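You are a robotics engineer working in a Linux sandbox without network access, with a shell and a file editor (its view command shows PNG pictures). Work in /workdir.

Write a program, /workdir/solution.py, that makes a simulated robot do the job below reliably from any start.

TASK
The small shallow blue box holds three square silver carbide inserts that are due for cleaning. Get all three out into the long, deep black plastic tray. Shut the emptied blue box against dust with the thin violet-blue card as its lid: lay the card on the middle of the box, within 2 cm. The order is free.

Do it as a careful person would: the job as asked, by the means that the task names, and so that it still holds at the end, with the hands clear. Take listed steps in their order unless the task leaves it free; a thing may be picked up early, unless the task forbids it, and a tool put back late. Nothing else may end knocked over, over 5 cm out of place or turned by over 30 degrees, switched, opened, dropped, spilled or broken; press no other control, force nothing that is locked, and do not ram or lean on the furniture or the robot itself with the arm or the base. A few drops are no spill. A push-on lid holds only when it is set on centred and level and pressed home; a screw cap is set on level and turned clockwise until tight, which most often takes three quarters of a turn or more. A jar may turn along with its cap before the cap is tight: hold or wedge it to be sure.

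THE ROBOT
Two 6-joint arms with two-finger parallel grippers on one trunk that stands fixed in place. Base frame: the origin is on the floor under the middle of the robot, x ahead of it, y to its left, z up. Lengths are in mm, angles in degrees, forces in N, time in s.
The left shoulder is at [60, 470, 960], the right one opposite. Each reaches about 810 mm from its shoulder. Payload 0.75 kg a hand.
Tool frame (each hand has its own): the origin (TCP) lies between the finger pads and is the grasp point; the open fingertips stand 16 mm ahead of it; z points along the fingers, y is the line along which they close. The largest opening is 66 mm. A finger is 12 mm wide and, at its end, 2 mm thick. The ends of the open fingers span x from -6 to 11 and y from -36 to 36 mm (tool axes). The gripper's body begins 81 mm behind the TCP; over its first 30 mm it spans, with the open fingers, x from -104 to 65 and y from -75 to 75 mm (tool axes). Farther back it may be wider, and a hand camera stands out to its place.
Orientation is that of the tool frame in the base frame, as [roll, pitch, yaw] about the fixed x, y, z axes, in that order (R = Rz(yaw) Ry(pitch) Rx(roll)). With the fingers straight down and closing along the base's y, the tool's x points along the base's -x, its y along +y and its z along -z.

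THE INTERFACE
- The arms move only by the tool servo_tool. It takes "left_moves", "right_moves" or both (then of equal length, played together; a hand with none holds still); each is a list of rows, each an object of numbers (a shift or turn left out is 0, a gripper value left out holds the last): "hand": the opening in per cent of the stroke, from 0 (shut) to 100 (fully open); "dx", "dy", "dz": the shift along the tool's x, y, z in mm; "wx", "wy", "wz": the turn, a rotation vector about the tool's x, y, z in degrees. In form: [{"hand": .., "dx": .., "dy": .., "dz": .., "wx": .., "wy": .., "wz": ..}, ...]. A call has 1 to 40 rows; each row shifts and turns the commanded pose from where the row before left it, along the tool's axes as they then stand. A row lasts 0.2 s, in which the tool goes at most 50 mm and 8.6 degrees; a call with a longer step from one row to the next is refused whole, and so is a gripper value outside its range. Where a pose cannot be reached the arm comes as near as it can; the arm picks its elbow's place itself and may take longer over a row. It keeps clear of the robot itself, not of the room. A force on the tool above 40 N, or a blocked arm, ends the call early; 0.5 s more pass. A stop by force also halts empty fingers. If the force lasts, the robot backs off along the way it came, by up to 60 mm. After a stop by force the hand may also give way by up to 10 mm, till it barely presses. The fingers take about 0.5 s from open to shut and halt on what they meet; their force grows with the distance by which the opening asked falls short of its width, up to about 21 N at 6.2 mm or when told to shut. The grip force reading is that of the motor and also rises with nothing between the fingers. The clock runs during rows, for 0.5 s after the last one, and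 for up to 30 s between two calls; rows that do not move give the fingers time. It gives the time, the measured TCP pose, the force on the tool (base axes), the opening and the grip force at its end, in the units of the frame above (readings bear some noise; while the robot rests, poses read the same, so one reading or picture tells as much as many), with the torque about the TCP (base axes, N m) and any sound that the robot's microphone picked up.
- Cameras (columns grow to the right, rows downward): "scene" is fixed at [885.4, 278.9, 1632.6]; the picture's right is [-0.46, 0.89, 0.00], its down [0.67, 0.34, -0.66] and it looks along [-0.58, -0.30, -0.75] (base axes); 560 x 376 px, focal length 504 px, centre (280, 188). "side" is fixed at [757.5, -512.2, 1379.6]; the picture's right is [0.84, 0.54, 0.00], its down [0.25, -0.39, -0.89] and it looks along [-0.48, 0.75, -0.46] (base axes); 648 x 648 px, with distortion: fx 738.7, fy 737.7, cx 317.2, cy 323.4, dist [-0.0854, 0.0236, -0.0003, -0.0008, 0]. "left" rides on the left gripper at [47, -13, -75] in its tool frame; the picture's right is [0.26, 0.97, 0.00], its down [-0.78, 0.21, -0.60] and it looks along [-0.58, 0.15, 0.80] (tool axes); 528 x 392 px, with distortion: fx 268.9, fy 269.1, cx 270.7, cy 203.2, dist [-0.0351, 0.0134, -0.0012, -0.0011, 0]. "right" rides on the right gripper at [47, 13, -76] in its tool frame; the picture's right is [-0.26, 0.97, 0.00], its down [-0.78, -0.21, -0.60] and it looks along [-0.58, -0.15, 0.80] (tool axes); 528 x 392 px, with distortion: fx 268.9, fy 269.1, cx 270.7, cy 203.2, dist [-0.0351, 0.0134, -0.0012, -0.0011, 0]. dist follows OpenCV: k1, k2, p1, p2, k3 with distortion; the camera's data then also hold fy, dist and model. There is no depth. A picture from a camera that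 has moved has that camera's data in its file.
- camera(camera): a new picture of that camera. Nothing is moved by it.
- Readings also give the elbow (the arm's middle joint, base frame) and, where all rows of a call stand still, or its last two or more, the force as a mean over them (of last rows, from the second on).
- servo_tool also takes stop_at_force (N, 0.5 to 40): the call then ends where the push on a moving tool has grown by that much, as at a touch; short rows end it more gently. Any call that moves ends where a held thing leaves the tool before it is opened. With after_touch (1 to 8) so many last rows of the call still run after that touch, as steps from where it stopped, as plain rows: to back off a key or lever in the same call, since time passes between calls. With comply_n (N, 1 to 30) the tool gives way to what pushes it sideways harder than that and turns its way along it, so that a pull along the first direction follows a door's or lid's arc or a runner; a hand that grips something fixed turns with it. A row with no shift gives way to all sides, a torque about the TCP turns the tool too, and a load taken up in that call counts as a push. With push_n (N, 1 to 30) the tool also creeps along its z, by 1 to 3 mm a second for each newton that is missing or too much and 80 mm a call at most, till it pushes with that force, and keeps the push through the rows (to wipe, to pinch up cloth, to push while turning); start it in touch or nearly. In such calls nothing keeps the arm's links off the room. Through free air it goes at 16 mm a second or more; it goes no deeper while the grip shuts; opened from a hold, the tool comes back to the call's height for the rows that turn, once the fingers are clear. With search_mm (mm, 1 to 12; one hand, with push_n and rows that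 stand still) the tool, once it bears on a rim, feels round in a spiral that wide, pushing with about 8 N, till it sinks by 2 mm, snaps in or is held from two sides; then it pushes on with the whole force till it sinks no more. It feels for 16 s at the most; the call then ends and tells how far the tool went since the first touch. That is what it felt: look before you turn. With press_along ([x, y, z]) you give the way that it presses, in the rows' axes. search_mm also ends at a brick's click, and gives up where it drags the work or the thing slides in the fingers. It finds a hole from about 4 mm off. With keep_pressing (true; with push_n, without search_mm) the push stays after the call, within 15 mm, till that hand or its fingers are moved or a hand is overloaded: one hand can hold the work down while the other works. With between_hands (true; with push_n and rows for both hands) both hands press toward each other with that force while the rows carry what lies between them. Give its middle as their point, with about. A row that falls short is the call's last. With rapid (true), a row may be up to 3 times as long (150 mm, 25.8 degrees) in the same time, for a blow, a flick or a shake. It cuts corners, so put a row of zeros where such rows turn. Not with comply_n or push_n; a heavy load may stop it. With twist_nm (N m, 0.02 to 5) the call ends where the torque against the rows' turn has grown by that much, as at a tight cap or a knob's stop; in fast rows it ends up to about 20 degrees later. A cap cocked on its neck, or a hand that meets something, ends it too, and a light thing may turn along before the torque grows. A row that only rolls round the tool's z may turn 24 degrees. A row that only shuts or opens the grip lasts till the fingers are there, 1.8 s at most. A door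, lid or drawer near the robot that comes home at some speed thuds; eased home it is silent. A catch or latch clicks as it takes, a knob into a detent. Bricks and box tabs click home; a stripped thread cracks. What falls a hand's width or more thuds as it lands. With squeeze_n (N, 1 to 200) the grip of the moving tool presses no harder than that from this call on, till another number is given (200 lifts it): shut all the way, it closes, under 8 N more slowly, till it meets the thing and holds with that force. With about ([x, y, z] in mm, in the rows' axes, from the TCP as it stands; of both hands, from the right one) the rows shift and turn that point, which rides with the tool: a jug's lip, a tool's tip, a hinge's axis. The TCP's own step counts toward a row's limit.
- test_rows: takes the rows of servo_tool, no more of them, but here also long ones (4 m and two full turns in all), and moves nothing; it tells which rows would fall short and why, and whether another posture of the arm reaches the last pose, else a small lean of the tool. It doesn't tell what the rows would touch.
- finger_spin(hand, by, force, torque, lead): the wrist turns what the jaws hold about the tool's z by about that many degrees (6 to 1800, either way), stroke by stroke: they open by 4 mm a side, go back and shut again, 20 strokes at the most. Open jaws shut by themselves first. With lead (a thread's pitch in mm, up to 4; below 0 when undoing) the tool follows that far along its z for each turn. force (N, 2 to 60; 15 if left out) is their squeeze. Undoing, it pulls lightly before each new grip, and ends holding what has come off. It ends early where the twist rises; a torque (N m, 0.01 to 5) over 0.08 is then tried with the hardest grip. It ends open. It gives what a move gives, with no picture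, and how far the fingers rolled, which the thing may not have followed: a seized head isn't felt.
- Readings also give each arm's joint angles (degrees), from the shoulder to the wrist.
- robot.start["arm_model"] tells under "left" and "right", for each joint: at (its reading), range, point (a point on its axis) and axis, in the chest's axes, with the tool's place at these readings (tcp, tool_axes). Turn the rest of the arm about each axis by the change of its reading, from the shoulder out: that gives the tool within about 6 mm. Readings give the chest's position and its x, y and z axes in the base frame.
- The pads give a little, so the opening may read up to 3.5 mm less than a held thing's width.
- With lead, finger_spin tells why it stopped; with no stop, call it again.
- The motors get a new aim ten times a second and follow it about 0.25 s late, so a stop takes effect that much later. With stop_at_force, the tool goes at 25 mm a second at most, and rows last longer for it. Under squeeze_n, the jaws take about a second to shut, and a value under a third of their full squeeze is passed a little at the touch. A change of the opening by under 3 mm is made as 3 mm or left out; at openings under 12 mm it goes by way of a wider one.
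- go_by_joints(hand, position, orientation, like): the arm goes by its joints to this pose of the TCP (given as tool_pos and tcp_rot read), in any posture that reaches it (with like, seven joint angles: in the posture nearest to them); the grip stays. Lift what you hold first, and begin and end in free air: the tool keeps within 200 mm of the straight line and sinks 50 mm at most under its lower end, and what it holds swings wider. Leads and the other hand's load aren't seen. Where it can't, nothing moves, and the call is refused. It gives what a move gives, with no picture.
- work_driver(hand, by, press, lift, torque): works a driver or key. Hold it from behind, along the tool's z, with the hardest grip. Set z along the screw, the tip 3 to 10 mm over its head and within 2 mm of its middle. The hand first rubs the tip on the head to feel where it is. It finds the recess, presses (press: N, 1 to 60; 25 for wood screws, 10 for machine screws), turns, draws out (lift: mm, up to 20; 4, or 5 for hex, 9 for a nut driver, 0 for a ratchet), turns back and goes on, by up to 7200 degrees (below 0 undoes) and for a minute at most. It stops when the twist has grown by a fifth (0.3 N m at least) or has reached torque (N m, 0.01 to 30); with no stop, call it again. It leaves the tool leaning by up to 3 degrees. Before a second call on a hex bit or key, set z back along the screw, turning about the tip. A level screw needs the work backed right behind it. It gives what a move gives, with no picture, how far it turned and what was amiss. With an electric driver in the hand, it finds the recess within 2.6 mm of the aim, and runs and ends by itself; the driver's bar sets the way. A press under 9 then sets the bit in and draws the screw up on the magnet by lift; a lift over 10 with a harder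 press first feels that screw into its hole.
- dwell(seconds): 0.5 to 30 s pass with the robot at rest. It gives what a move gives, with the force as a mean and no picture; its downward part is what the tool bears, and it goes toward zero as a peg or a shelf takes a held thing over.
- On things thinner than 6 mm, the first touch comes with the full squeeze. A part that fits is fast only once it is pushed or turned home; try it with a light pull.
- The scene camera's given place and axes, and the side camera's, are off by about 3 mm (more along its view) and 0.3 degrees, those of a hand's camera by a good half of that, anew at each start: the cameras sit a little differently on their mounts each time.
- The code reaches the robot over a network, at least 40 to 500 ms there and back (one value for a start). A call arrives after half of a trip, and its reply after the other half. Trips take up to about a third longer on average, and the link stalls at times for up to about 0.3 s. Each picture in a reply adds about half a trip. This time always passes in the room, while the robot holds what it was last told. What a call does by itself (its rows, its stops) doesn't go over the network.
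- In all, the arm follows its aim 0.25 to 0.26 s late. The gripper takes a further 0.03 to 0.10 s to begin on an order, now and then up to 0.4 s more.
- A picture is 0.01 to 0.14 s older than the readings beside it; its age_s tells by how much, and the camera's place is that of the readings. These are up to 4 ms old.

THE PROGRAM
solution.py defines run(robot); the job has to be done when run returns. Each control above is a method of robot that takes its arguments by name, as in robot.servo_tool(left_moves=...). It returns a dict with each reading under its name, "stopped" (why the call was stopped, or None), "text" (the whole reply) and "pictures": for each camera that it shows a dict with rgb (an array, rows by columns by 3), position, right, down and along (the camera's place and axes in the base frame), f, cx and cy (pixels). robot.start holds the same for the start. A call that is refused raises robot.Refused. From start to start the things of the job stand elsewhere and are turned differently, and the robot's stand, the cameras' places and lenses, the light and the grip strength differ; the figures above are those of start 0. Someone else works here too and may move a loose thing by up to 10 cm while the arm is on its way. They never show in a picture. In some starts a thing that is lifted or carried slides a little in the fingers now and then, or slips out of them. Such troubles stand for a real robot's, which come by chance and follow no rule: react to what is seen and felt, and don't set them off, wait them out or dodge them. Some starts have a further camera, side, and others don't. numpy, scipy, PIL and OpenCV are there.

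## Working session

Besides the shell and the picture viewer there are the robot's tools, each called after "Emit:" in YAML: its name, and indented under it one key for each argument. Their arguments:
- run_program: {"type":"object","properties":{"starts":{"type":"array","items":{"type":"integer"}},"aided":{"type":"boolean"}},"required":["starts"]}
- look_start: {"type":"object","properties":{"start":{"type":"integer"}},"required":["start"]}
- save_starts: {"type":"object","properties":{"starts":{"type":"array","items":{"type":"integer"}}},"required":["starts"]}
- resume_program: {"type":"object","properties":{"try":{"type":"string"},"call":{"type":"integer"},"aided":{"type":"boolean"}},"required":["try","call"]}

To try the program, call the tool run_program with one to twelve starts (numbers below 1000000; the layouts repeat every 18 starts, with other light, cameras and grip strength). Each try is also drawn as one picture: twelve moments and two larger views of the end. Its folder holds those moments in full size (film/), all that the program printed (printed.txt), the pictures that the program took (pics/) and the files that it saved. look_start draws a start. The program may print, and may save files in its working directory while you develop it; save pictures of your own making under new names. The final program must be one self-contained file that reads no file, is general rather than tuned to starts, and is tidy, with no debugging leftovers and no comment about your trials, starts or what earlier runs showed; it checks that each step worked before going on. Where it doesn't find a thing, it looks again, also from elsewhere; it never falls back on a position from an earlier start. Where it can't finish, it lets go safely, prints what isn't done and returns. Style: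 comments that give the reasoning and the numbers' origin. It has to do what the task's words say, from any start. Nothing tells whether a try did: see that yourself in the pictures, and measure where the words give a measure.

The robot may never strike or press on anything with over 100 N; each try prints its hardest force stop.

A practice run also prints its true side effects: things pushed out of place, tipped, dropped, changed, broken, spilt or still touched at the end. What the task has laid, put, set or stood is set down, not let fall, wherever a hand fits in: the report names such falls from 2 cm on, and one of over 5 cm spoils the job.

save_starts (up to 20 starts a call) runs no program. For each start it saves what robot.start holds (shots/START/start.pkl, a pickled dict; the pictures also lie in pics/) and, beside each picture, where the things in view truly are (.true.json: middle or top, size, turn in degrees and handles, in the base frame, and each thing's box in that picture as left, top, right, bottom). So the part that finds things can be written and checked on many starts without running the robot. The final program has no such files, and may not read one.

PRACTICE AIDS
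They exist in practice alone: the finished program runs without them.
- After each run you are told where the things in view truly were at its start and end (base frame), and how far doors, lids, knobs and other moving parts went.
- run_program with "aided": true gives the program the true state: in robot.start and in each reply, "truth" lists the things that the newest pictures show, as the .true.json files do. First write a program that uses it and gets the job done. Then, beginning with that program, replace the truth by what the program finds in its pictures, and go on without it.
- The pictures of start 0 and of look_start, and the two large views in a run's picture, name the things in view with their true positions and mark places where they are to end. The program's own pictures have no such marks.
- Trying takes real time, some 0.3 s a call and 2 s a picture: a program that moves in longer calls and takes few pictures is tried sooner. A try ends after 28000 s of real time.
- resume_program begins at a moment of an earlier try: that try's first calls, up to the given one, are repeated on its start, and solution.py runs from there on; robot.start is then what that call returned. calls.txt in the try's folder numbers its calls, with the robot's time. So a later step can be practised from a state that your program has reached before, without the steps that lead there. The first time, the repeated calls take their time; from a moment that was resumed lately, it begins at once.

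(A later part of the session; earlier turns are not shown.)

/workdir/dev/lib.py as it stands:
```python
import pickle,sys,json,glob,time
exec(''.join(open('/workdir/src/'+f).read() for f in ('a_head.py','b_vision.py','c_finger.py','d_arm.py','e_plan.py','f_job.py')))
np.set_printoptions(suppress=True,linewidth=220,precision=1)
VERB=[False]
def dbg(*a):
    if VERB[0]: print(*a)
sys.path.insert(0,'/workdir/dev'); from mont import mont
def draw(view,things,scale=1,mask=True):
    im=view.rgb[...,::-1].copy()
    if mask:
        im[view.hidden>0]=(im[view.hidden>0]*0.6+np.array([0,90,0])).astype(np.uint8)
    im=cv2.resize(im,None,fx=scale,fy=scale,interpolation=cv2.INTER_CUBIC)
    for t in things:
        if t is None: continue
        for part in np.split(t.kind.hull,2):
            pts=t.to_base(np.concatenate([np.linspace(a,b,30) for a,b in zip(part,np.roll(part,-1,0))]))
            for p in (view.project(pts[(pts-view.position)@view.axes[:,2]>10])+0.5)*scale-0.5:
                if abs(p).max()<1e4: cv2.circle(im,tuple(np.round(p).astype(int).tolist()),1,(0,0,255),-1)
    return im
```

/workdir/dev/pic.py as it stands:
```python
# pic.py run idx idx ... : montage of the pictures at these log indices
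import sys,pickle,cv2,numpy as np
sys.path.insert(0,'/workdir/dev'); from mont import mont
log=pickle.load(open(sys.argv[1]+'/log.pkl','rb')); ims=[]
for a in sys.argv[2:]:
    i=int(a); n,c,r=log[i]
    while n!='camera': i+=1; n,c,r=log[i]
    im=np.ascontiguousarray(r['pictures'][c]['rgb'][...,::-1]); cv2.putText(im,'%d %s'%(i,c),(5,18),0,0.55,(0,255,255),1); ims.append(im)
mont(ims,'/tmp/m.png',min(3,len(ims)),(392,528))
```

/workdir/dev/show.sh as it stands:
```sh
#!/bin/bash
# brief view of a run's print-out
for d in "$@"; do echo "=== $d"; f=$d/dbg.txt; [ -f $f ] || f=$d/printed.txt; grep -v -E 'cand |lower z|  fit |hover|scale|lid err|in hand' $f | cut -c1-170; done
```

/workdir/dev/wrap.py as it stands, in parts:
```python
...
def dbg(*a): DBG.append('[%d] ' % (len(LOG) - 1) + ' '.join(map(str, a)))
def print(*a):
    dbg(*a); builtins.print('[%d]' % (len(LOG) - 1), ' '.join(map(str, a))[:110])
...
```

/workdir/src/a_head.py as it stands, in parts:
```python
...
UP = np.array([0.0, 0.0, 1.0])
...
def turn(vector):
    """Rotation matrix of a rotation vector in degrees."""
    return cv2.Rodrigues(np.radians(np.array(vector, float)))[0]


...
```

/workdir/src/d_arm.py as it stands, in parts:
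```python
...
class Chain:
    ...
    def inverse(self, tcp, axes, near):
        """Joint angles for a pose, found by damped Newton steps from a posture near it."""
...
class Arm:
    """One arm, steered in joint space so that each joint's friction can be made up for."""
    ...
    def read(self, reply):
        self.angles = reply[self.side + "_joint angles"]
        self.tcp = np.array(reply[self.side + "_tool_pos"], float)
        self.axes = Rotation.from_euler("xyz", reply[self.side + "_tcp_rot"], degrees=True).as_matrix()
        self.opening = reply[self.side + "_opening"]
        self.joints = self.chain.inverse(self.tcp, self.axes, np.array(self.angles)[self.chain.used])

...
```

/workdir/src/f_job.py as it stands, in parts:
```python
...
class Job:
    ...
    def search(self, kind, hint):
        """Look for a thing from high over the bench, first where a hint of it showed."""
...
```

```bash
cd /workdir && dev/show.sh runs/011_start0; awk -F'[][]' '$2>=112 && $2<=150' runs/011_start0/dbg.txt | grep -E 'cand|scale' | cut -c1-170 | head -50
```

```text
=== runs/011_start0
[4] survey tray at (561.6, 28.8, 880.0), turned -90.0 0.9
[4] survey box at (442.0, 30.0, 880.0), turned -88.5 0.75
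[4] survey card at (525.6, 225.0, 880.0), turned -91.5 0.78
[9]     tray tray at (563.0, 36.5, 880.1), turned -90.0 0.93 wrong 0.00
[9]     in tray [] 0
[11] take insert at (441.9, 37.2, 883.7), turned -0.3 hold(op 23 turn 270 lean 15 roll 0 shift [2.1 0. ] cost 1.3 short 0.0 None)
[22]   down: off [-0.8  0.6 -0.7] tilt [0.3 0.4 0. ]
[23]   grip 2.1
[23] Trying again: the insert isn't in the fingers
[28] take insert at (446.6, 53.6, 883.7), turned 1.4 hold(op 23 turn 270 lean 15 roll 0 shift [0.1 0. ] cost 1.2 short 0.0 None)
[40]   down: off [ 0.5  0.8 -0.7] tilt [0.3 0.1 0. ]
[41]   grip 13.6
[43] drop hold(op 22 turn 0 lean 20 roll 14 shift [-55.  -11.2] cost 6.7 short 0.4 tray) [574.2  91.5 884.5]
[46]     tray tray at (563.1, 35.3, 882.4), turned -90.7 0.79 wrong 0.00
[46]     in tray [] 0
[61]     tray tray at (559.6, 35.5, 882.4), turned -89.8 0.90 wrong 0.03
[61]     in tray [insert at (573.8, 92.6, 886.4), turned 1.4] 1
[63] take insert at (443.8, 13.6, 884.1), turned -2.2 hold(op 23 turn 270 lean 25 roll 0 shift [3.6 0. ] cost 2.0 short 0.0 None)
[75]   down: off [-0.9  2.2 -0.7] tilt [0.2 0.3 0. ]
[76]   grip 14.0
[78] drop hold(op 22 turn 0 lean 30 roll 14 shift [-30.  -21.2] cost 15.4 short 3.1 tray) [580.7  65.6 887.5]
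[80]     tray tray at (562.1, 25.9, 883.3), turned -89.4 0.83 wrong 0.03
[80]     in tray [] 1
[82]    STOPPED 82 stopped in row 3 (left hand): the held thing left the tool; the commanded pose is now the measured one
[83] Trying again: a move didn't finish: stopped in row 3 (left hand): the held thing left the tool; the commanded pose is now the measured one
[94]     tray tray at (560.7, 37.6, 880.3), turned -89.7 0.93 wrong 0.04
[94]     in tray [insert at (575.3, 92.8, 884.3), turned 1.0, insert at (596.5, 114.7, 884.3), turned 20.6] 2
[94] take insert at (455.8, 35.4, 884.3), turned 1.2 hold(op 23 turn 180 lean -25 roll 0 shift [-3.6  0. ] cost 2.9 short 0.0 None)
[107]   down: off [ 0.2 -0.4 -0.9] tilt [ 0.1 -0.6  0. ]
[108]   grip 14.0
[110] drop hold(op 22 turn 180 lean -35 roll -14 shift [10.  21.2] cost 17.8 short 2.4 tray) [581.9  47.7 885.8]
[111]    STOPPED 111 stopped in row 8 (left hand): the held thing left the tool; the commanded pose is now the measured one
[112] Trying again: a move didn't finish: stopped in row 8 (left hand): the held thing left the tool; the commanded pose is now the measured one
[118]     tray tray at (561.0, 36.2, 880.5), turned -89.7 0.87 wrong 0.04
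[118]     in tray [insert at (575.6, 91.7, 884.5), turned 1.1, insert at (596.8, 113.6, 884.5), turned 20.2] 2
[120]     tray tray at (559.3, 33.5, 880.5), turned -89.0 0.93 wrong 0.02
[120]     in tray [insert at (577.6, 93.2, 884.5), turned 0.9, insert at (598.8, 115.2, 884.5), turned 20.5] 2
[122]     tray tray at (560.8, 35.4, 880.5), turned -89.8 0.87 wrong 0.04
[122]     in tray [insert at (575.5, 91.0, 884.5), turned 1.3, insert at (596.7, 112.8, 884.5), turned 20.1] 2
[136] card plan (hold(op 64 turn 0 lean 15 roll 0 shift [1.5 0. ] cost 0.9 short 0.0 None), hold(op 61 turn 0 lean 15 roll 0 shift [1.5 0. ] cost 2.1 short 0.0 None))
[136] take card at (528.5, 232.4, 878.8), turned -90.2 hold(op 64 turn 0 lean 15 roll 0 shift [1.5 0. ] cost 0.9 short 0.0 None)
[149]   down: off [-0.3 -0.8 -1.4] tilt [0.1 0.8 0. ]
[150]   grip 53.5
[151] route [array([444.2, 205.5, 910.9]), array([444.7,  31. , 910.9])] hold(op 61 turn 0 lean 15 roll 0 shift [1.5 0. ] cost 1.8 short 0.0 None)
[156]     box below box at (516.7, 32.5, 879.9), turned -69.4 -0.02
[177]     at box card at (440.9, 34.0, 896.5), turned -88.9 0.94/0.99 [0.3 1.3 0. ]
[177] lid card at (440.9, 34.0, 896.5), turned -88.9 box at (440.7, 34.5, 879.9), turned -90.9 0.01
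[178] Not done: only 2 of the 3 inserts were seen in the tray
[118]         scale 1.03
[118]       cand insert at (575.2, 91.7, 884.5), turned 0.0 70 -> [575.6  91.7 884.5] 1 1.0
[118]         scale 1.02
[118]       cand insert at (596.2, 113.4, 884.5), turned 20.0 63 -> [596.8 113.6 884.5] 20 0.91
[120]         scale 1.03
[120]       cand insert at (577.3, 93.5, 884.5), turned 0.0 65 -> [577.6  93.2 884.5] 1 1.0
[120]         scale 1.01
[120]       cand insert at (598.3, 115.3, 884.5), turned 20.0 54 -> [598.8 115.2 884.5] 20 0.89
[122]         scale 1.04
[122]       cand insert at (575.0, 90.9, 884.5), turned 0.0 69 -> [575.5  91.  884.5] 1 1.0
[122]         scale 1.01
[122]       cand insert at (596.0, 112.6, 884.5), turned 20.0 64 -> [596.7 112.8 884.5] 20 0.95
[124]         scale 1.00
[124]       cand insert at (487.9, 32.1, 880.5), turned 60.0 11 -> [487.9  32.1 880.5] 60 0.0
[124]         scale 1.00
[124]       cand insert at (367.2, 21.6, 880.5), turned 0.0 10 -> [367.2  21.6 880.5] 0 0.0
[124]         scale 1.00
[124]       cand insert at (367.9, 36.6, 880.5), turned 80.0 10 -> [367.9  36.6 880.5] 80 0.0
[130]         scale 0.90
[130]       cand insert at (487.9, 31.5, 880.5), turned 80.0 17 -> [487.9  31.6 880.5] 73 0.8
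[132]         scale 1.00
[132]       cand insert at (488.6, 32.3, 880.5), turned 70.0 16 -> [488.6  32.3 880.5] 70 0.0
```

```bash
cd /workdir && awk -F'[][]' '$2>=11 && $2<=23' runs/011_start0/dbg.txt | cut -c1-170; python3 dev/pic.py runs/011_start0 18 22 25 124 130 132
```

```text
[11]     fit box at (441.6, 37.2, 879.7), turned -90.1 0.91/1.00 [-0.2 -2.3 -0. ]
[11]         scale 1.03
[11]       cand insert at (441.6, 13.2, 883.7), turned 0.0 56 -> [441.8  13.  883.7] 0 1.0
[11]         scale 1.03
[11]       cand insert at (441.6, 37.2, 883.7), turned 0.0 45 -> [441.9  37.2 883.7] 0 0.86
[11]         scale 1.03
[11]       cand insert at (446.9, 52.9, 883.7), turned 0.0 55 -> [446.9  52.6 883.7] 0 0.86
[11] take insert at (441.9, 37.2, 883.7), turned -0.3 hold(op 23 turn 270 lean 15 roll 0 shift [2.1 0. ] cost 1.3 short 0.0 None)
[14]     fit box at (441.3, 35.8, 882.5), turned -90.5 0.69/1.00 [ 0.3 -2.4 -0. ]
[14]         scale 1.03
[14]       cand insert at (441.1, 11.7, 886.5), turned 0.0 60 -> [441.1  11.7 886.5] -1 1.0
[14]         scale 1.03
[14]       cand insert at (441.1, 35.7, 886.5), turned 0.0 44 -> [441.3  35.9 886.5] -1 0.86
[14]         scale 1.03
[14]       cand insert at (446.4, 51.4, 886.5), turned 0.0 52 -> [446.5  51.3 886.5] 0 0.75
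[14]   hover 30 err [ 0.8 -0.4 27.3]
[17]     fit box at (441.7, 35.7, 882.7), turned -90.4 0.67/1.00 [ 0.5 -2.5 -0. ]
[17]         scale 1.03
[17]       cand insert at (441.3, 11.9, 886.7), turned 0.0 63 -> [441.4  11.6 886.7] 0 1.0
[17]         scale 1.02
[17]       cand insert at (446.6, 51.7, 886.7), turned 0.0 44 -> [446.8  51.4 886.7] -1 0.78
[17]         scale 1.02
[17]       cand insert at (441.3, 35.9, 886.7), turned 0.0 49 -> [441.6  35.9 886.7] -1 0.84
[17]   hover 7 err [ 0.2 -0.3  7.8]
[18]       lower z-floor 1.8 [441.   34.1] lag 0.98 0.52
[19]       lower z-floor 0.5 [440.8  34.6] lag 0.72 0.65
[20]       lower z-floor 0.4 [440.8  34.5] lag 0.85 0.83
[21]       lower z-floor 0.4 [441.   34.3] lag 1.05 0.90
[22]     fit box at (441.6, 35.5, 882.4), turned -90.4 0.65/1.00 [ 0.5 -2.5 -0. ]
[22]         scale 1.03
[22]       cand insert at (441.6, 11.1, 886.4), turned 0.0 63 -> [441.4  11.4 886.4] 0 1.0
[22]         scale 1.03
[22]       cand insert at (441.6, 35.1, 886.4), turned 0.0 48 -> [441.6  35.7 886.4] 0 0.83
[22]         scale 1.03
[22]       cand insert at (446.1, 50.9, 886.4), turned 0.0 46 -> [446.8  51.1 886.4] 0 0.71
[22]   down: off [-0.8  0.6 -0.7] tilt [0.3 0.4 0. ]
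[23]   grip 2.1
[23] Trying again: the insert isn't in the fingers
```

View /tmp/m.png

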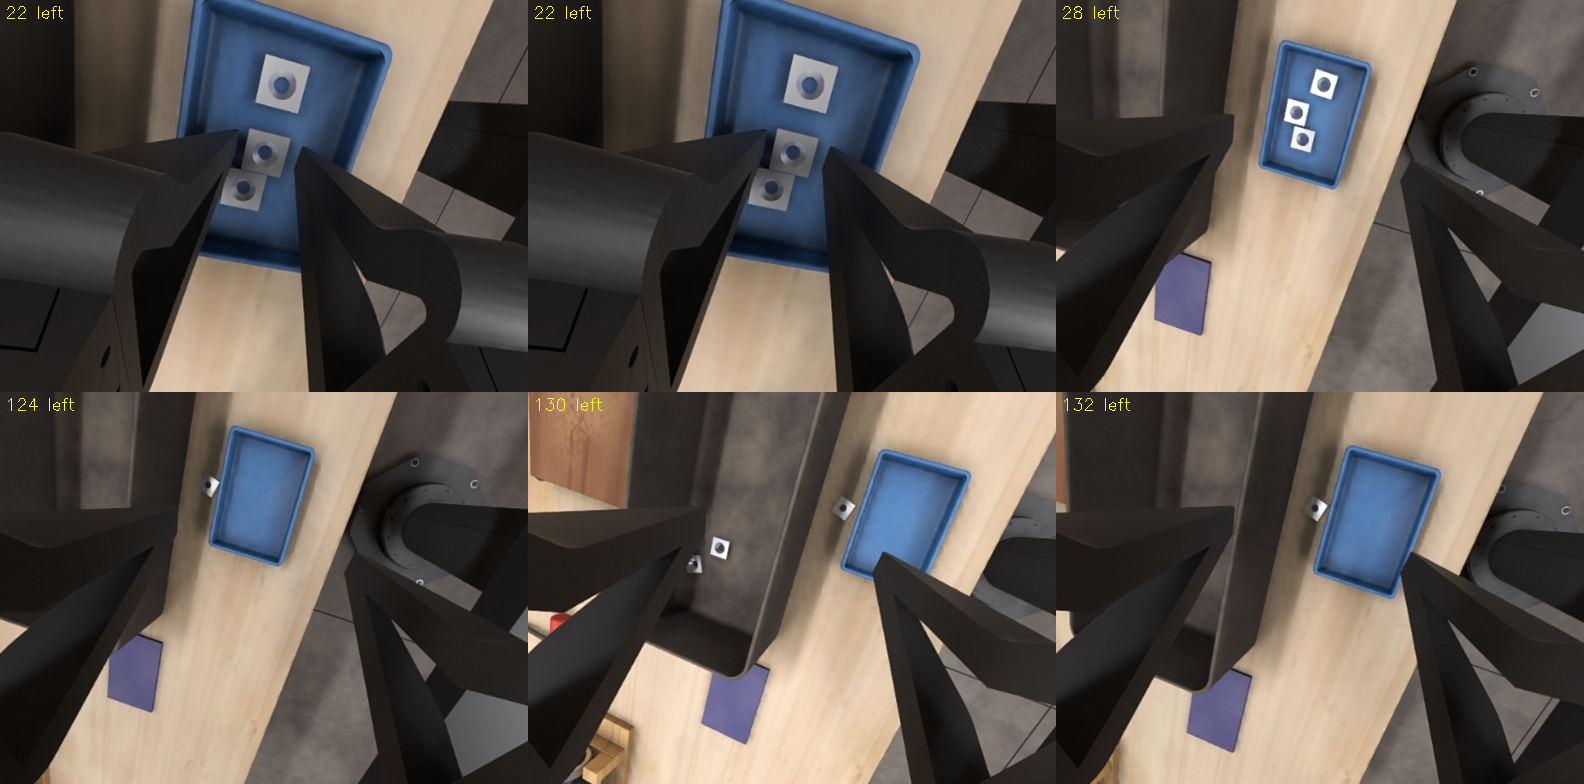

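```bash
cd /workdir && cat > dev/grips.py <<'E'
import glob,re,os,sys
rows=[]
for d in sorted(glob.glob('runs/0*')):
    if int(d[5:8])<int(sys.argv[1]): continue
    f=d+'/dbg.txt' if os.path.exists(d+'/dbg.txt') else d+'/printed.txt'
    if not os.path.exists(f): continue
    cur=None
    for l in open(f):
        m=re.search(r'take insert.*?(hold\(.*)',l)
        if m: cur=[d[5:],l.split()[0],m.group(1)[5:60],'','']
        elif 'take card' in l: cur=None
        elif cur and 'down: off' in l: cur[3]=l.split('off')[1].strip()
        elif cur and '  grip' in l:
            g=float(l.split()[-1]); cur[4]=g; rows.append(cur); cur=None
import collections
by=collections.defaultdict(list)
for r in rows: by[abs(int(re.search(r'lean (-?\d+)',r[2]).group(1)))].append(r[4])
for k in sorted(by): print(k,len(by[k]),sorted(by[k]))
for r in rows:
    if not 12.5<r[4]<15: print(r)
E
python3 dev/grips.py 7; awk -F'[][]' '$2>=100 && $2<=125' runs/011_start16/dbg.txt | grep -v -E 'cand|scale'| cut -c1-170
```

```text
0 29 [14.0, 14.0, 14.0, 14.0, 14.0, 14.0, 14.0, 14.0, 14.1, 14.1, 14.1, 14.1, 14.1, 14.1, 14.1, 14.2, 14.2, 14.2, 14.2, 14.3, 14.3, 14.3, 14.3, 14.3, 14.3, 14.3, 14.3, 14.3, 14.4]
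5 12 [14.0, 14.0, 14.0, 14.2, 14.2, 14.2, 14.2, 14.3, 14.3, 14.3, 14.3, 14.3]
10 24 [0.0, 13.9, 14.0, 14.0, 14.0, 14.0, 14.0, 14.0, 14.0, 14.0, 14.0, 14.0, 14.0, 14.1, 14.1, 14.1, 14.2, 14.2, 14.2, 14.2, 14.3, 14.3, 14.3, 14.3]
15 17 [2.1, 12.9, 13.6, 13.6, 13.6, 13.7, 13.9, 14.0, 14.0, 14.0, 14.0, 14.0, 14.0, 14.1, 14.2, 14.2, 14.2]
20 9 [14.0, 14.0, 14.0, 14.0, 14.0, 14.0, 14.0, 14.1, 14.1]
25 3 [0.1, 14.0, 14.0]
30 2 [13.9, 13.9]
['009_start16', '[10]', 'op 23 turn 270 lean -10 roll 0 shift [-1.4  0. ] cost 2', '[-3.5 -2.4 -6. ] tilt [ 0.4 -0.5  0. ]', 0.0]
['011_start0', '[11]', 'op 23 turn 270 lean 15 roll 0 shift [2.1 0. ] cost 1.3 ', '[-0.8  0.6 -0.7] tilt [0.3 0.4 0. ]', 2.1]
['011_start16', '[86]', 'op 23 turn 270 lean -25 roll 3 shift [-3.6  0. ] cost 4', '[-0.  -0.4 -1.2] tilt [ 1.6 -1.5  0. ]', 0.1]
[103]     fit box at (441.4, -18.7, 879.0), turned -92.0 0.53/1.00 [ 0.1 -0.4  0. ]
[103]   hover 7 err [0.8 2.3 2.3]
[109]     fit box at (441.7, -18.4, 878.9), turned -91.9 0.52/1.00 [ 0.1 -0.7  0. ]
[109]   hover 7 err [1.2 1.4 1.3]
[115]     fit box at (441.7, -18.3, 878.9), turned -91.9 0.52/1.00 [ 0.1 -0.7  0. ]
[115]   hover 7 err [0.8 0.7 1.5]
[116]       lower z-floor 0.9 [447.2   1.7] lag 0.34 0.36
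[117]       lower z-floor 1.1 [447.4   1.8] lag 0.53 0.55
[118]       lower z-floor 1.0 [446.8   1.2] lag 0.72 0.82
[119]       lower z-floor 1.3 [447.1   1.2] lag 0.91 1.04
[120]     fit box at (441.7, -18.3, 878.9), turned -92.0 0.53/1.00 [ 0.1 -0.7  0. ]
[120]   down: off [-0.  -0.4 -1.2] tilt [ 1.6 -1.5  0. ]
[121]   grip 0.1
[121] Trying again: the insert isn't in the fingers
```

```bash
cd /workdir && cat dev/replay.py | head -40; awk -F'[][]' '$2>=84 && $2<=103' runs/011_start16/dbg.txt | grep -v -E 'cand|scale'| cut -c1-170; python3 - <<'E'
import pickle,numpy as np
np.set_printoptions(suppress=True,linewidth=200,precision=2)
log=pickle.load(open('/workdir/runs/011_start16/log.pkl','rb'))
for i in range(86,123):
    n,c,r=log[i]
    if n=='servo':
        rows=c[0]; s=np.sum([[x.get(k,0) for k in('dx','dy','dz','wx','wy','wz')] for x in rows],0)
        print(i,len(rows),s,np.array(r['right_tool_pos']),r['right_joint angles'],r['right_ft_force'])
    else: print(i,n)
E
python3 dev/pic.py runs/011_start16 97 103 115 120 124
```

```text
exec(open('/workdir/dev/lib.py').read())
def hand_views(run,side,skew=None):
    """yield (index, arm, view) for each hand picture of a log"""
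    log=pickle.load(open(run+'/log.pkl','rb'))
    class R:
        start=log[0][2]
        def camera(self,camera): return self.cur
    r=R(); arm=Arm(r,side)
    if skew is not None: arm.skew=turn(skew)
    for i,(n,a,rep) in enumerate(log):
        if n in('servo','go_by_joints'): arm.read(rep)
        if n=='camera' and a==side:
            r.cur=rep; yield i,arm,arm.look(arm.opening<50 or arm.opening>56 or i<5)
[86]     fit box at (443.0, -17.9, 879.2), turned -92.4 0.95/1.00 [0.5 0.2 0. ]
[86] take insert at (447.9, -2.7, 883.2), turned -2.4 hold(op 23 turn 270 lean -25 roll 3 shift [-3.6  0. ] cost 4.6 short 0.0 None)
[97]     fit box at (441.2, -18.0, 878.7), turned -92.2 0.59/1.00 [0.5 0.  0. ]
[97]   hover 30 err [ 1.1  0.2 24. ]
[103]     fit box at (441.4, -18.7, 879.0), turned -92.0 0.53/1.00 [ 0.1 -0.4  0. ]
[103]   hover 7 err [0.8 2.3 2.3]
86 camera
87 30 [ -23.99   17.82   19.24   -7.38    6.93 -175.57] [444.8  -7.3 980.1] [45.6, 36.0, 0.0, 55.8, 15.5, 66.1, -45.7] [-17.7, -17.9, -6.4]
88 3 [-0.34  0.87  0.53  0.24  0.32  0.03] [445.1  -7.6 980.2] [45.7, 36.1, 0.0, 55.5, 15.1, 66.4, -45.5] [-17.0, -18.3, -5.7]
89 3 [-0.65  0.9   0.23 -0.04 -0.    0.75] [443.9  -6.5 980.4] [45.8, 36.1, 0.0, 55.5, 15.0, 66.4, -44.9] [-3.6, -4.5, 0.9]
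90 3 [-0.16  0.23  0.06 -0.01 -0.    0.32] [443.7  -6.3 980.3] [45.9, 36.1, 0.0, 55.5, 15.0, 66.4, -44.3] [-12.9, -13.1, -3.1]
91 3 [ 0. -0. -0. -0.  0.  0.] [443.8  -6.1 980.4] [45.9, 36.1, 0.0, 55.4, 15.0, 66.4, -44.3] [-10.9, -11.7, -2.5]
92 6 [22.18  2.68 53.07  0.37 -0.62 -0.48] [446.1  -0.2 923.9] [46.1, 38.4, 0.0, 62.4, 16.3, 56.4, -47.3] [1.5, -0.5, 3.2]
93 3 [ 1.85 -0.86 -3.2  -0.35  0.59  0.6 ] [445.7  -3.3 925.2] [45.9, 38.5, 0.0, 61.9, 16.3, 57.9, -46.8] [-17.3, -17.1, -3.4]
94 3 [-0. -0.  0. -0.  0. -0.] [445.9  -3.1 925.1] [45.9, 38.5, 0.0, 61.8, 16.3, 57.9, -46.8] [-9.7, -9.7, -1.1]
95 3 [-0. -0.  0. -0.  0. -0.] [446.   -3.1 925. ] [45.9, 38.5, 0.0, 61.8, 16.3, 57.9, -46.8] [-8.9, -8.5, -0.7]
96 3 [-0. -0. -0. -0.  0. -0.] [446.1  -3.1 925. ] [45.9, 38.6, 0.0, 61.8, 16.3, 57.9, -46.8] [-8.8, -8.5, 0.3]
97 camera
98 4 [ 7.76  5.12 21.96 -0.36 -0.   -0.63] [445.1   0.7 905.7] [46.2, 39.7, 0.0, 63.6, 17.0, 54.5, -48.4] [3.9, 3.9, 6.2]
99 3 [ 1.53 -2.16 -0.55  0.1   0.01  0.63] [445.4  -0.1 904.6] [46.1, 39.7, 0.0, 63.8, 17.1, 54.5, -48.4] [1.1, 1.1, 3.5]
100 3 [ 0.42 -0.61 -0.15  0.03  0.    0.07] [445.4  -0.3 904.2] [46.1, 39.7, 0.0, 63.9, 17.1, 54.5, -48.4] [0.5, 1.0, 4.8]
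101 3 [ 0.42 -0.6  -0.15  0.03  0.    0.07] [445.8  -1.2 903.8] [46.0, 39.7, 0.0, 63.9, 17.1, 54.5, -48.3] [-3.3, -2.7, 1.8]
102 3 [ 0.13 -0.18 -0.05  0.01  0.    0.02] [445.7  -1.3 903.5] [46.0, 39.8, 0.0, 63.9, 17.1, 54.5, -48.3] [-4.0, -2.4, 2.5]
103 camera
104 3 [ 0.36 -0.23 -0.42 -0.44 -0.38  0.64] [446.6  -1.7 903.7] [45.8, 39.8, 0.0, 63.9, 17.8, 54.5, -48.2] [0.4, 0.8, 2.5]
105 3 [ 0. -0. -0.  0.  0. -0.] [446.6  -1.9 903.4] [45.8, 39.8, 0.0, 63.9, 17.8, 54.5, -48.2] [-0.3, -0.1, 2.4]
106 3 [-0. -0.  0. -0.  0. -0.] [446.5  -1.9 903. ] [45.7, 39.8, 0.0, 64.0, 17.8, 54.5, -48.2] [-0.8, 0.4, 3.1]
107 3 [ 0.  0. -0.  0. -0.  0.] [446.5  -2.  902.8] [45.7, 39.8, 0.0, 64.0, 17.8, 54.5, -48.2] [-4.7, -2.9, 0.7]
108 3 [ 0.  0. -0.  0. -0.  0.] [446.5  -2.1 902.5] [45.7, 39.8, 0.0, 64.0, 17.8, 54.5, -48.2] [-3.9, -3.3, 1.8]
109 camera
110 3 [-0.14 -0.34  0.14 -0.41  0.03 -1.21] [445.4  -3.  901.9] [45.7, 39.9, 0.0, 64.0, 18.0, 55.0, -49.2] [-17.0, -16.5, -2.3]
111 3 [ 0.  -0.  -0.   0.   0.   0.4] [445.9  -3.1 902.2] [45.7, 39.9, 0.0, 63.9, 18.0, 55.1, -49.2] [-16.2, -14.4, -2.0]
112 3 [-0. -0.  0. -0.  0.  0.] [445.8  -2.8 902.5] [45.6, 39.9, 0.0, 63.8, 18.0, 55.1, -49.2] [-15.2, -13.4, -0.9]
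113 3 [-0. -0.  0. -0.  0.  0.] [445.9  -2.7 902.6] [45.6, 39.9, 0.0, 63.8, 18.0, 55.1, -49.2] [-13.1, -11.8, -1.1]
114 3 [-0. -0.  0. -0.  0.  0.] [446.1  -2.6 902.6] [45.6, 39.9, 0.0, 63.7, 18.0, 55.1, -49.2] [-12.6, -10.7, -0.7]
115 camera
116 3 [ -8.45  -1.57 -16.38   1.08  -1.31  -0.43] [445.8  -2.8 902. ] [45.6, 39.9, 0.0, 63.8, 18.1, 55.0, -49.0] [18.4, 17.2, -0.2]
117 3 [ 0.94  0.19  1.76 -0.12  0.14  0.05] [446.   -2.7 902.2] [45.6, 39.9, 0.0, 63.9, 18.1, 54.9, -49.0] [12.3, 12.1, -0.1]
118 3 [ 0.94  0.19  1.76 -0.12  0.14  0.05] [445.5  -3.3 902.1] [45.6, 39.9, 0.0, 63.9, 18.0, 55.1, -49.0] [0.4, 0.3, -4.6]
119 3 [ 0.94  0.19  1.76 -0.12  0.14  0.05] [445.7  -3.3 902.4] [45.6, 39.9, 0.0, 63.9, 18.0, 55.1, -49.0] [2.5, 2.2, -2.0]
120 camera
121 4 [0. 0. 0. 0. 0. 0.] [445.8  -2.4 903.7] [45.6, 39.8, 0.0, 63.8, 18.3, 55.1, -49.1] [-1.0, -1.8, -1.2]
122 4 [0. 0. 0. 0. 0. 0.] [445.9  -2.4 904. ] [45.6, 39.8, 0.0, 63.8, 18.3, 55.1, -49.1] [-2.2, -2.1, -1.8]
```

View /tmp/m.png

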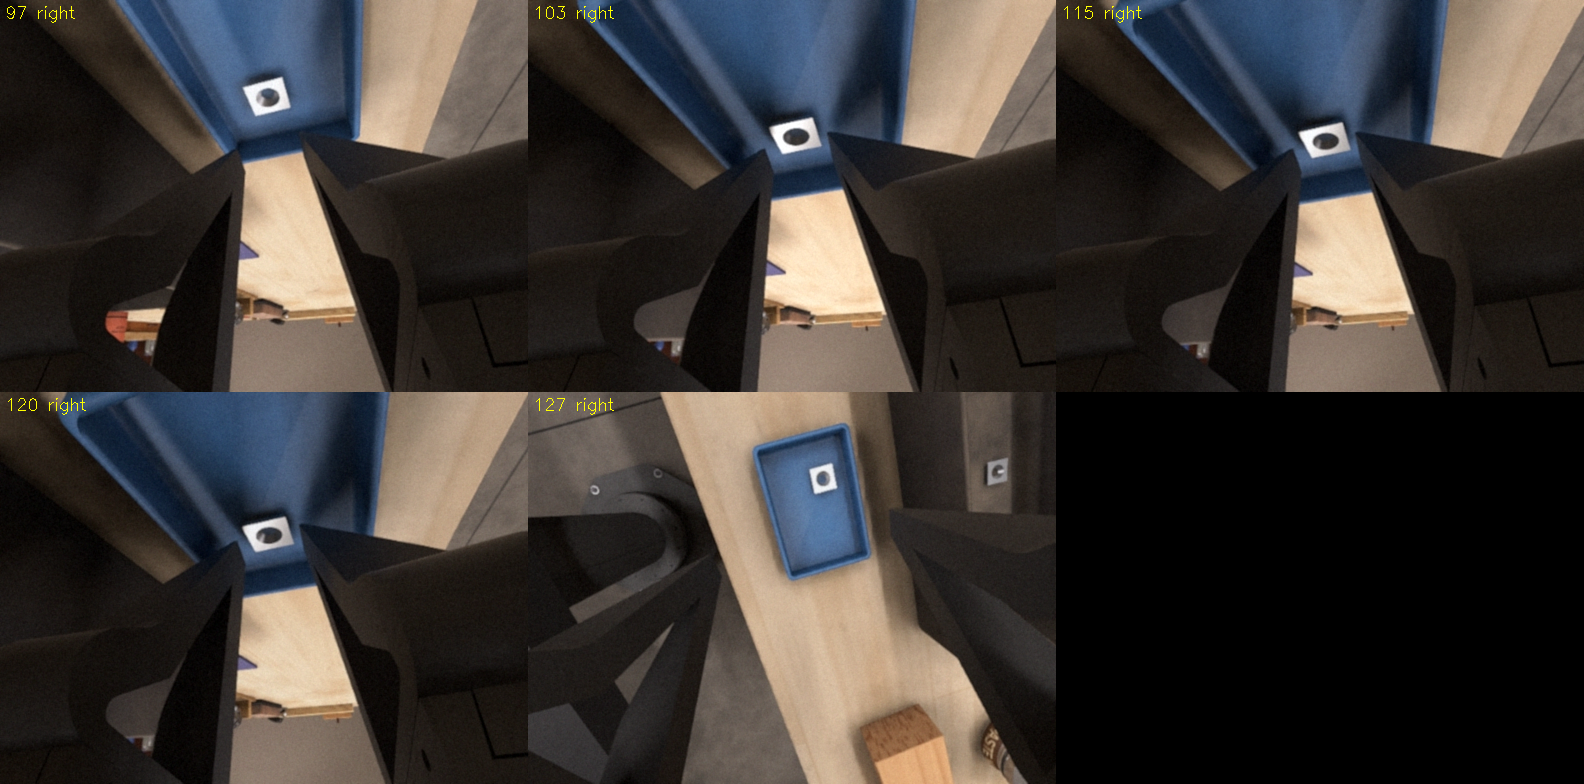

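```bash
cd /workdir && cat > dev/aims.py <<'E'
exec(open('/workdir/dev/lib.py').read())
np.set_printoptions(precision=2)
run,side,a,b=sys.argv[1],sys.argv[2],int(sys.argv[3]),int(sys.argv[4])
log=pickle.load(open(run+'/log.pkl','rb'))
class R: start=log[0][2]
arm=Arm(R,side); tcp,axes=arm.tcp.copy(),arm.axes.copy(); aim=arm.joints.copy()
for i,(n,c,r) in enumerate(log):
    if n=='servo' and side+'_moves' in c[1]:
        for x in c[0]:
            tcp=tcp+axes@[x.get(k,0) for k in('dx','dy','dz')]; axes=axes@turn([x.get(k,0) for k in('wx','wy','wz')])
            aim=arm.chain.inverse(tcp,axes,aim)
        arm.read(r)
        if a<=i<=b: print(i,len(c[0]),'z %.1f aimz %.1f'%(arm.tcp[2],tcp[2]),'j',arm.joints,'lag',aim-arm.joints,r[side+'_ft_force'])
    elif n=='go_by_joints':
        tcp,axes=arm.tcp+5*UP,arm.axes.copy(); arm.read(r)
E
python3 dev/aims.py runs/011_start16 right 76 123
```

```text
76 6 z 975.3 aimz 1003.6 j [ 34.5   40.74  54.42  26.83  49.3  -62.35] lag [  0.5    2.37 -10.19  -4.14   7.42   4.38] [-1.3, -0.8, -8.8]
77 3 z 981.5 aimz 986.8 j [ 34.45  40.63  53.5   26.15  49.86 -61.52] lag [ 0.39  3.92 -9.27 -3.47  6.87  3.55] [-13.7, -8.8, -4.2]
78 30 z 1008.8 aimz 1030.4 j [ 43.36  25.24  69.68  -1.67  54.3  135.47] lag [ 0.33  1.36 -6.69 -0.64  6.42 -1.09] [18.0, 16.2, 3.4]
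79 3 z 1011.2 aimz 1016.6 j [ 43.4   25.33  69.23  -1.73  54.24 135.14] lag [ 0.32  3.57 -7.65 -0.58  6.49 -1.44] [-14.2, -14.3, -3.5]
80 3 z 1011.4 aimz 1016.6 j [ 43.44  25.3   69.24  -1.62  54.2  134.13] lag [ 0.27  3.6  -7.67 -0.69  6.53 -1.19] [-9.6, -9.8, -1.9]
81 3 z 1011.7 aimz 1016.6 j [ 43.46  25.3   69.22  -1.65  54.15 134.08] lag [ 0.26  3.6  -7.64 -0.66  6.57 -1.3 ] [-13.1, -12.5, -3.9]
82 3 z 1012.0 aimz 1016.6 j [ 43.29  25.3   69.2   -1.67  54.09 133.73] lag [ 0.09  3.6  -7.62 -0.65  6.64 -0.95] [-11.4, -8.2, -2.7]
84 6 z 985.5 aimz 988.5 j [ 51.75  28.58  65.58  -1.36  65.98 142.37] lag [ 0.21  3.78 -7.57  0.06  6.93 -0.88] [-12.7, -16.9, -6.1]
85 3 z 986.1 aimz 988.5 j [ 51.67  29.    64.69  -0.94  66.76 141.81] lag [ 0.    3.36 -6.68 -0.2   6.15 -0.99] [-14.0, -17.2, -5.3]
87 30 z 980.1 aimz 981.3 j [ 45.61  35.98  55.83  15.51  66.06 -45.71] lag [ 0.31  4.18 -8.45 -1.39  6.97  1.12] [-17.7, -17.9, -6.4]
88 3 z 980.2 aimz 980.9 j [ 45.69  36.04  55.63  15.08  66.24 -45.46] lag [ 0.48  4.13 -8.26 -1.45  6.79  1.26] [-17.0, -18.3, -5.7]
89 3 z 980.4 aimz 980.9 j [ 45.86  36.09  55.49  15.04  66.37 -44.82] lag [ 0.42  4.07 -8.11 -1.41  6.66  1.48] [-3.6, -4.5, 0.9]
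90 3 z 980.3 aimz 980.9 j [ 45.9   36.1   55.48  14.98  66.37 -44.31] lag [ 0.4   4.06 -8.1  -1.35  6.67  1.32] [-12.9, -13.1, -3.1]
91 3 z 980.4 aimz 980.9 j [ 45.94  36.1   55.47  14.88  66.31 -44.24] lag [ 0.37  4.07 -8.09 -1.26  6.73  1.24] [-10.9, -11.7, -2.5]
92 6 z 923.9 aimz 923.4 j [ 46.2   38.41  62.5   16.29  56.31 -47.26] lag [ 0.1   2.44 -5.16 -1.39  5.71  0.87] [1.5, -0.5, 3.2]
93 3 z 925.2 aimz 925.6 j [ 45.95  38.42  61.99  16.3   57.8  -46.8 ] lag [ 0.12  2.43 -5.25 -1.6   5.52  1.03] [-17.3, -17.1, -3.4]
94 3 z 925.1 aimz 925.6 j [ 45.95  38.5   61.88  16.3   57.84 -46.79] lag [ 0.12  2.35 -5.14 -1.6   5.49  1.01] [-9.7, -9.7, -1.1]
95 3 z 925.0 aimz 925.6 j [ 45.94  38.52  61.86  16.3   57.83 -46.8 ] lag [ 0.13  2.33 -5.12 -1.6   5.49  1.02] [-8.9, -8.5, -0.7]
96 3 z 925.0 aimz 925.6 j [ 45.93  38.53  61.83  16.3   57.85 -46.81] lag [ 0.14  2.32 -5.09 -1.6   5.47  1.03] [-8.8, -8.5, 0.3]
98 4 z 905.7 aimz 902.1 j [ 46.25  39.64  63.75  17.    54.4  -48.4 ] lag [ 0.17  2.09 -4.09 -1.61  5.41  1.11] [3.9, 3.9, 6.2]
99 3 z 904.6 aimz 902.1 j [ 46.16  39.73  63.78  17.04  54.48 -48.36] lag [-0.    2.01 -4.11 -1.65  5.33  1.47] [1.1, 1.1, 3.5]
100 3 z 904.2 aimz 902.1 j [ 46.16  39.7   63.91  17.02  54.36 -48.29] lag [-0.07  2.04 -4.25 -1.63  5.46  1.4 ] [0.5, 1.0, 4.8]
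101 3 z 903.8 aimz 902.1 j [ 46.06  39.64  64.07  17.08  54.29 -48.26] lag [-0.04  2.09 -4.41 -1.7   5.52  1.37] [-3.3, -2.7, 1.8]
102 3 z 903.5 aimz 902.1 j [ 46.06  39.72  63.96  17.07  54.47 -48.26] lag [-0.06  2.01 -4.29 -1.68  5.34  1.36] [-4.0, -2.4, 2.5]
104 3 z 903.7 aimz 902.4 j [ 45.79  39.71  64.07  17.81  54.34 -48.21] lag [-0.05  2.   -4.32 -1.65  5.55  1.31] [0.4, 0.8, 2.5]
105 3 z 903.4 aimz 902.4 j [ 45.76  39.79  63.95  17.8   54.52 -48.22] lag [-0.03  1.93 -4.21 -1.64  5.36  1.33] [-0.3, -0.1, 2.4]
106 3 z 903.0 aimz 902.4 j [ 45.77  39.8   64.02  17.82  54.45 -48.24] lag [-0.04  1.92 -4.27 -1.66  5.44  1.34] [-0.8, 0.4, 3.1]
107 3 z 902.8 aimz 902.4 j [ 45.76  39.79  64.06  17.83  54.41 -48.26] lag [-0.03  1.92 -4.32 -1.67  5.48  1.37] [-4.7, -2.9, 0.7]
108 3 z 902.5 aimz 902.4 j [ 45.75  39.88  63.92  17.82  54.61 -48.26] lag [-0.02  1.83 -4.17 -1.66  5.28  1.37] [-3.9, -3.3, 1.8]
110 3 z 901.9 aimz 902.3 j [ 45.68  39.86  64.01  18.05  54.96 -49.28] lag [-0.07  2.19 -4.89 -1.6   5.55  0.99] [-17.0, -16.5, -2.3]
111 3 z 902.2 aimz 902.3 j [ 45.64  39.91  63.87  18.04  55.06 -49.3 ] lag [-0.03  2.14 -4.74 -1.6   5.45  1.41] [-16.2, -14.4, -2.0]
112 3 z 902.5 aimz 902.3 j [ 45.67  39.93  63.78  18.02  55.12 -49.24] lag [-0.06  2.12 -4.66 -1.57  5.39  1.35] [-15.2, -13.4, -0.9]
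113 3 z 902.6 aimz 902.3 j [ 45.67  39.95  63.71  18.01  55.16 -49.22] lag [-0.06  2.1  -4.59 -1.56  5.35  1.33] [-13.1, -11.8, -1.1]
114 3 z 902.6 aimz 902.3 j [ 45.64  39.96  63.73  18.12  55.08 -49.31] lag [-0.03  2.09 -4.61 -1.67  5.43  1.42] [-12.6, -10.7, -0.7]
116 3 z 902.0 aimz 920.7 j [ 45.68  39.95  63.84  17.99  55.03 -48.96] lag [-0.07  0.36 -4.72 -1.54  5.48  1.07] [18.4, 17.2, -0.2]
117 3 z 902.2 aimz 918.8 j [ 45.65  39.94  63.84  18.09  54.98 -49.04] lag [-0.04  0.55 -4.72 -1.64  5.54  1.15] [12.3, 12.1, -0.1]
118 3 z 902.1 aimz 916.8 j [ 45.64  39.86  63.97  18.09  55.08 -49.07] lag [-0.03  0.82 -4.85 -1.65  5.44  1.18] [0.4, 0.3, -4.6]
119 3 z 902.4 aimz 914.8 j [ 45.65  39.83  63.98  18.    55.02 -49.  ] lag [-0.04  1.04 -4.85 -1.56  5.49  1.11] [2.5, 2.2, -2.0]
121 4 z 903.7 aimz 914.8 j [ 45.62  39.83  63.79  18.33  55.08 -49.16] lag [-0.    1.03 -4.67 -1.89  5.44  1.27] [-1.0, -1.8, -1.2]
122 4 z 904.0 aimz 914.8 j [ 45.61  39.83  63.74  18.32  55.13 -49.15] lag [ 0.    1.03 -4.61 -1.88  5.38  1.26] [-2.2, -2.1, -1.8]
123 5 z 916.2 aimz 942.3 j [ 45.57  37.51  66.06  18.96  53.35 -48.82] lag [ 0.04  0.03 -5.38 -1.91  5.58  1.57] [0.5, 1.8, -8.3]
```

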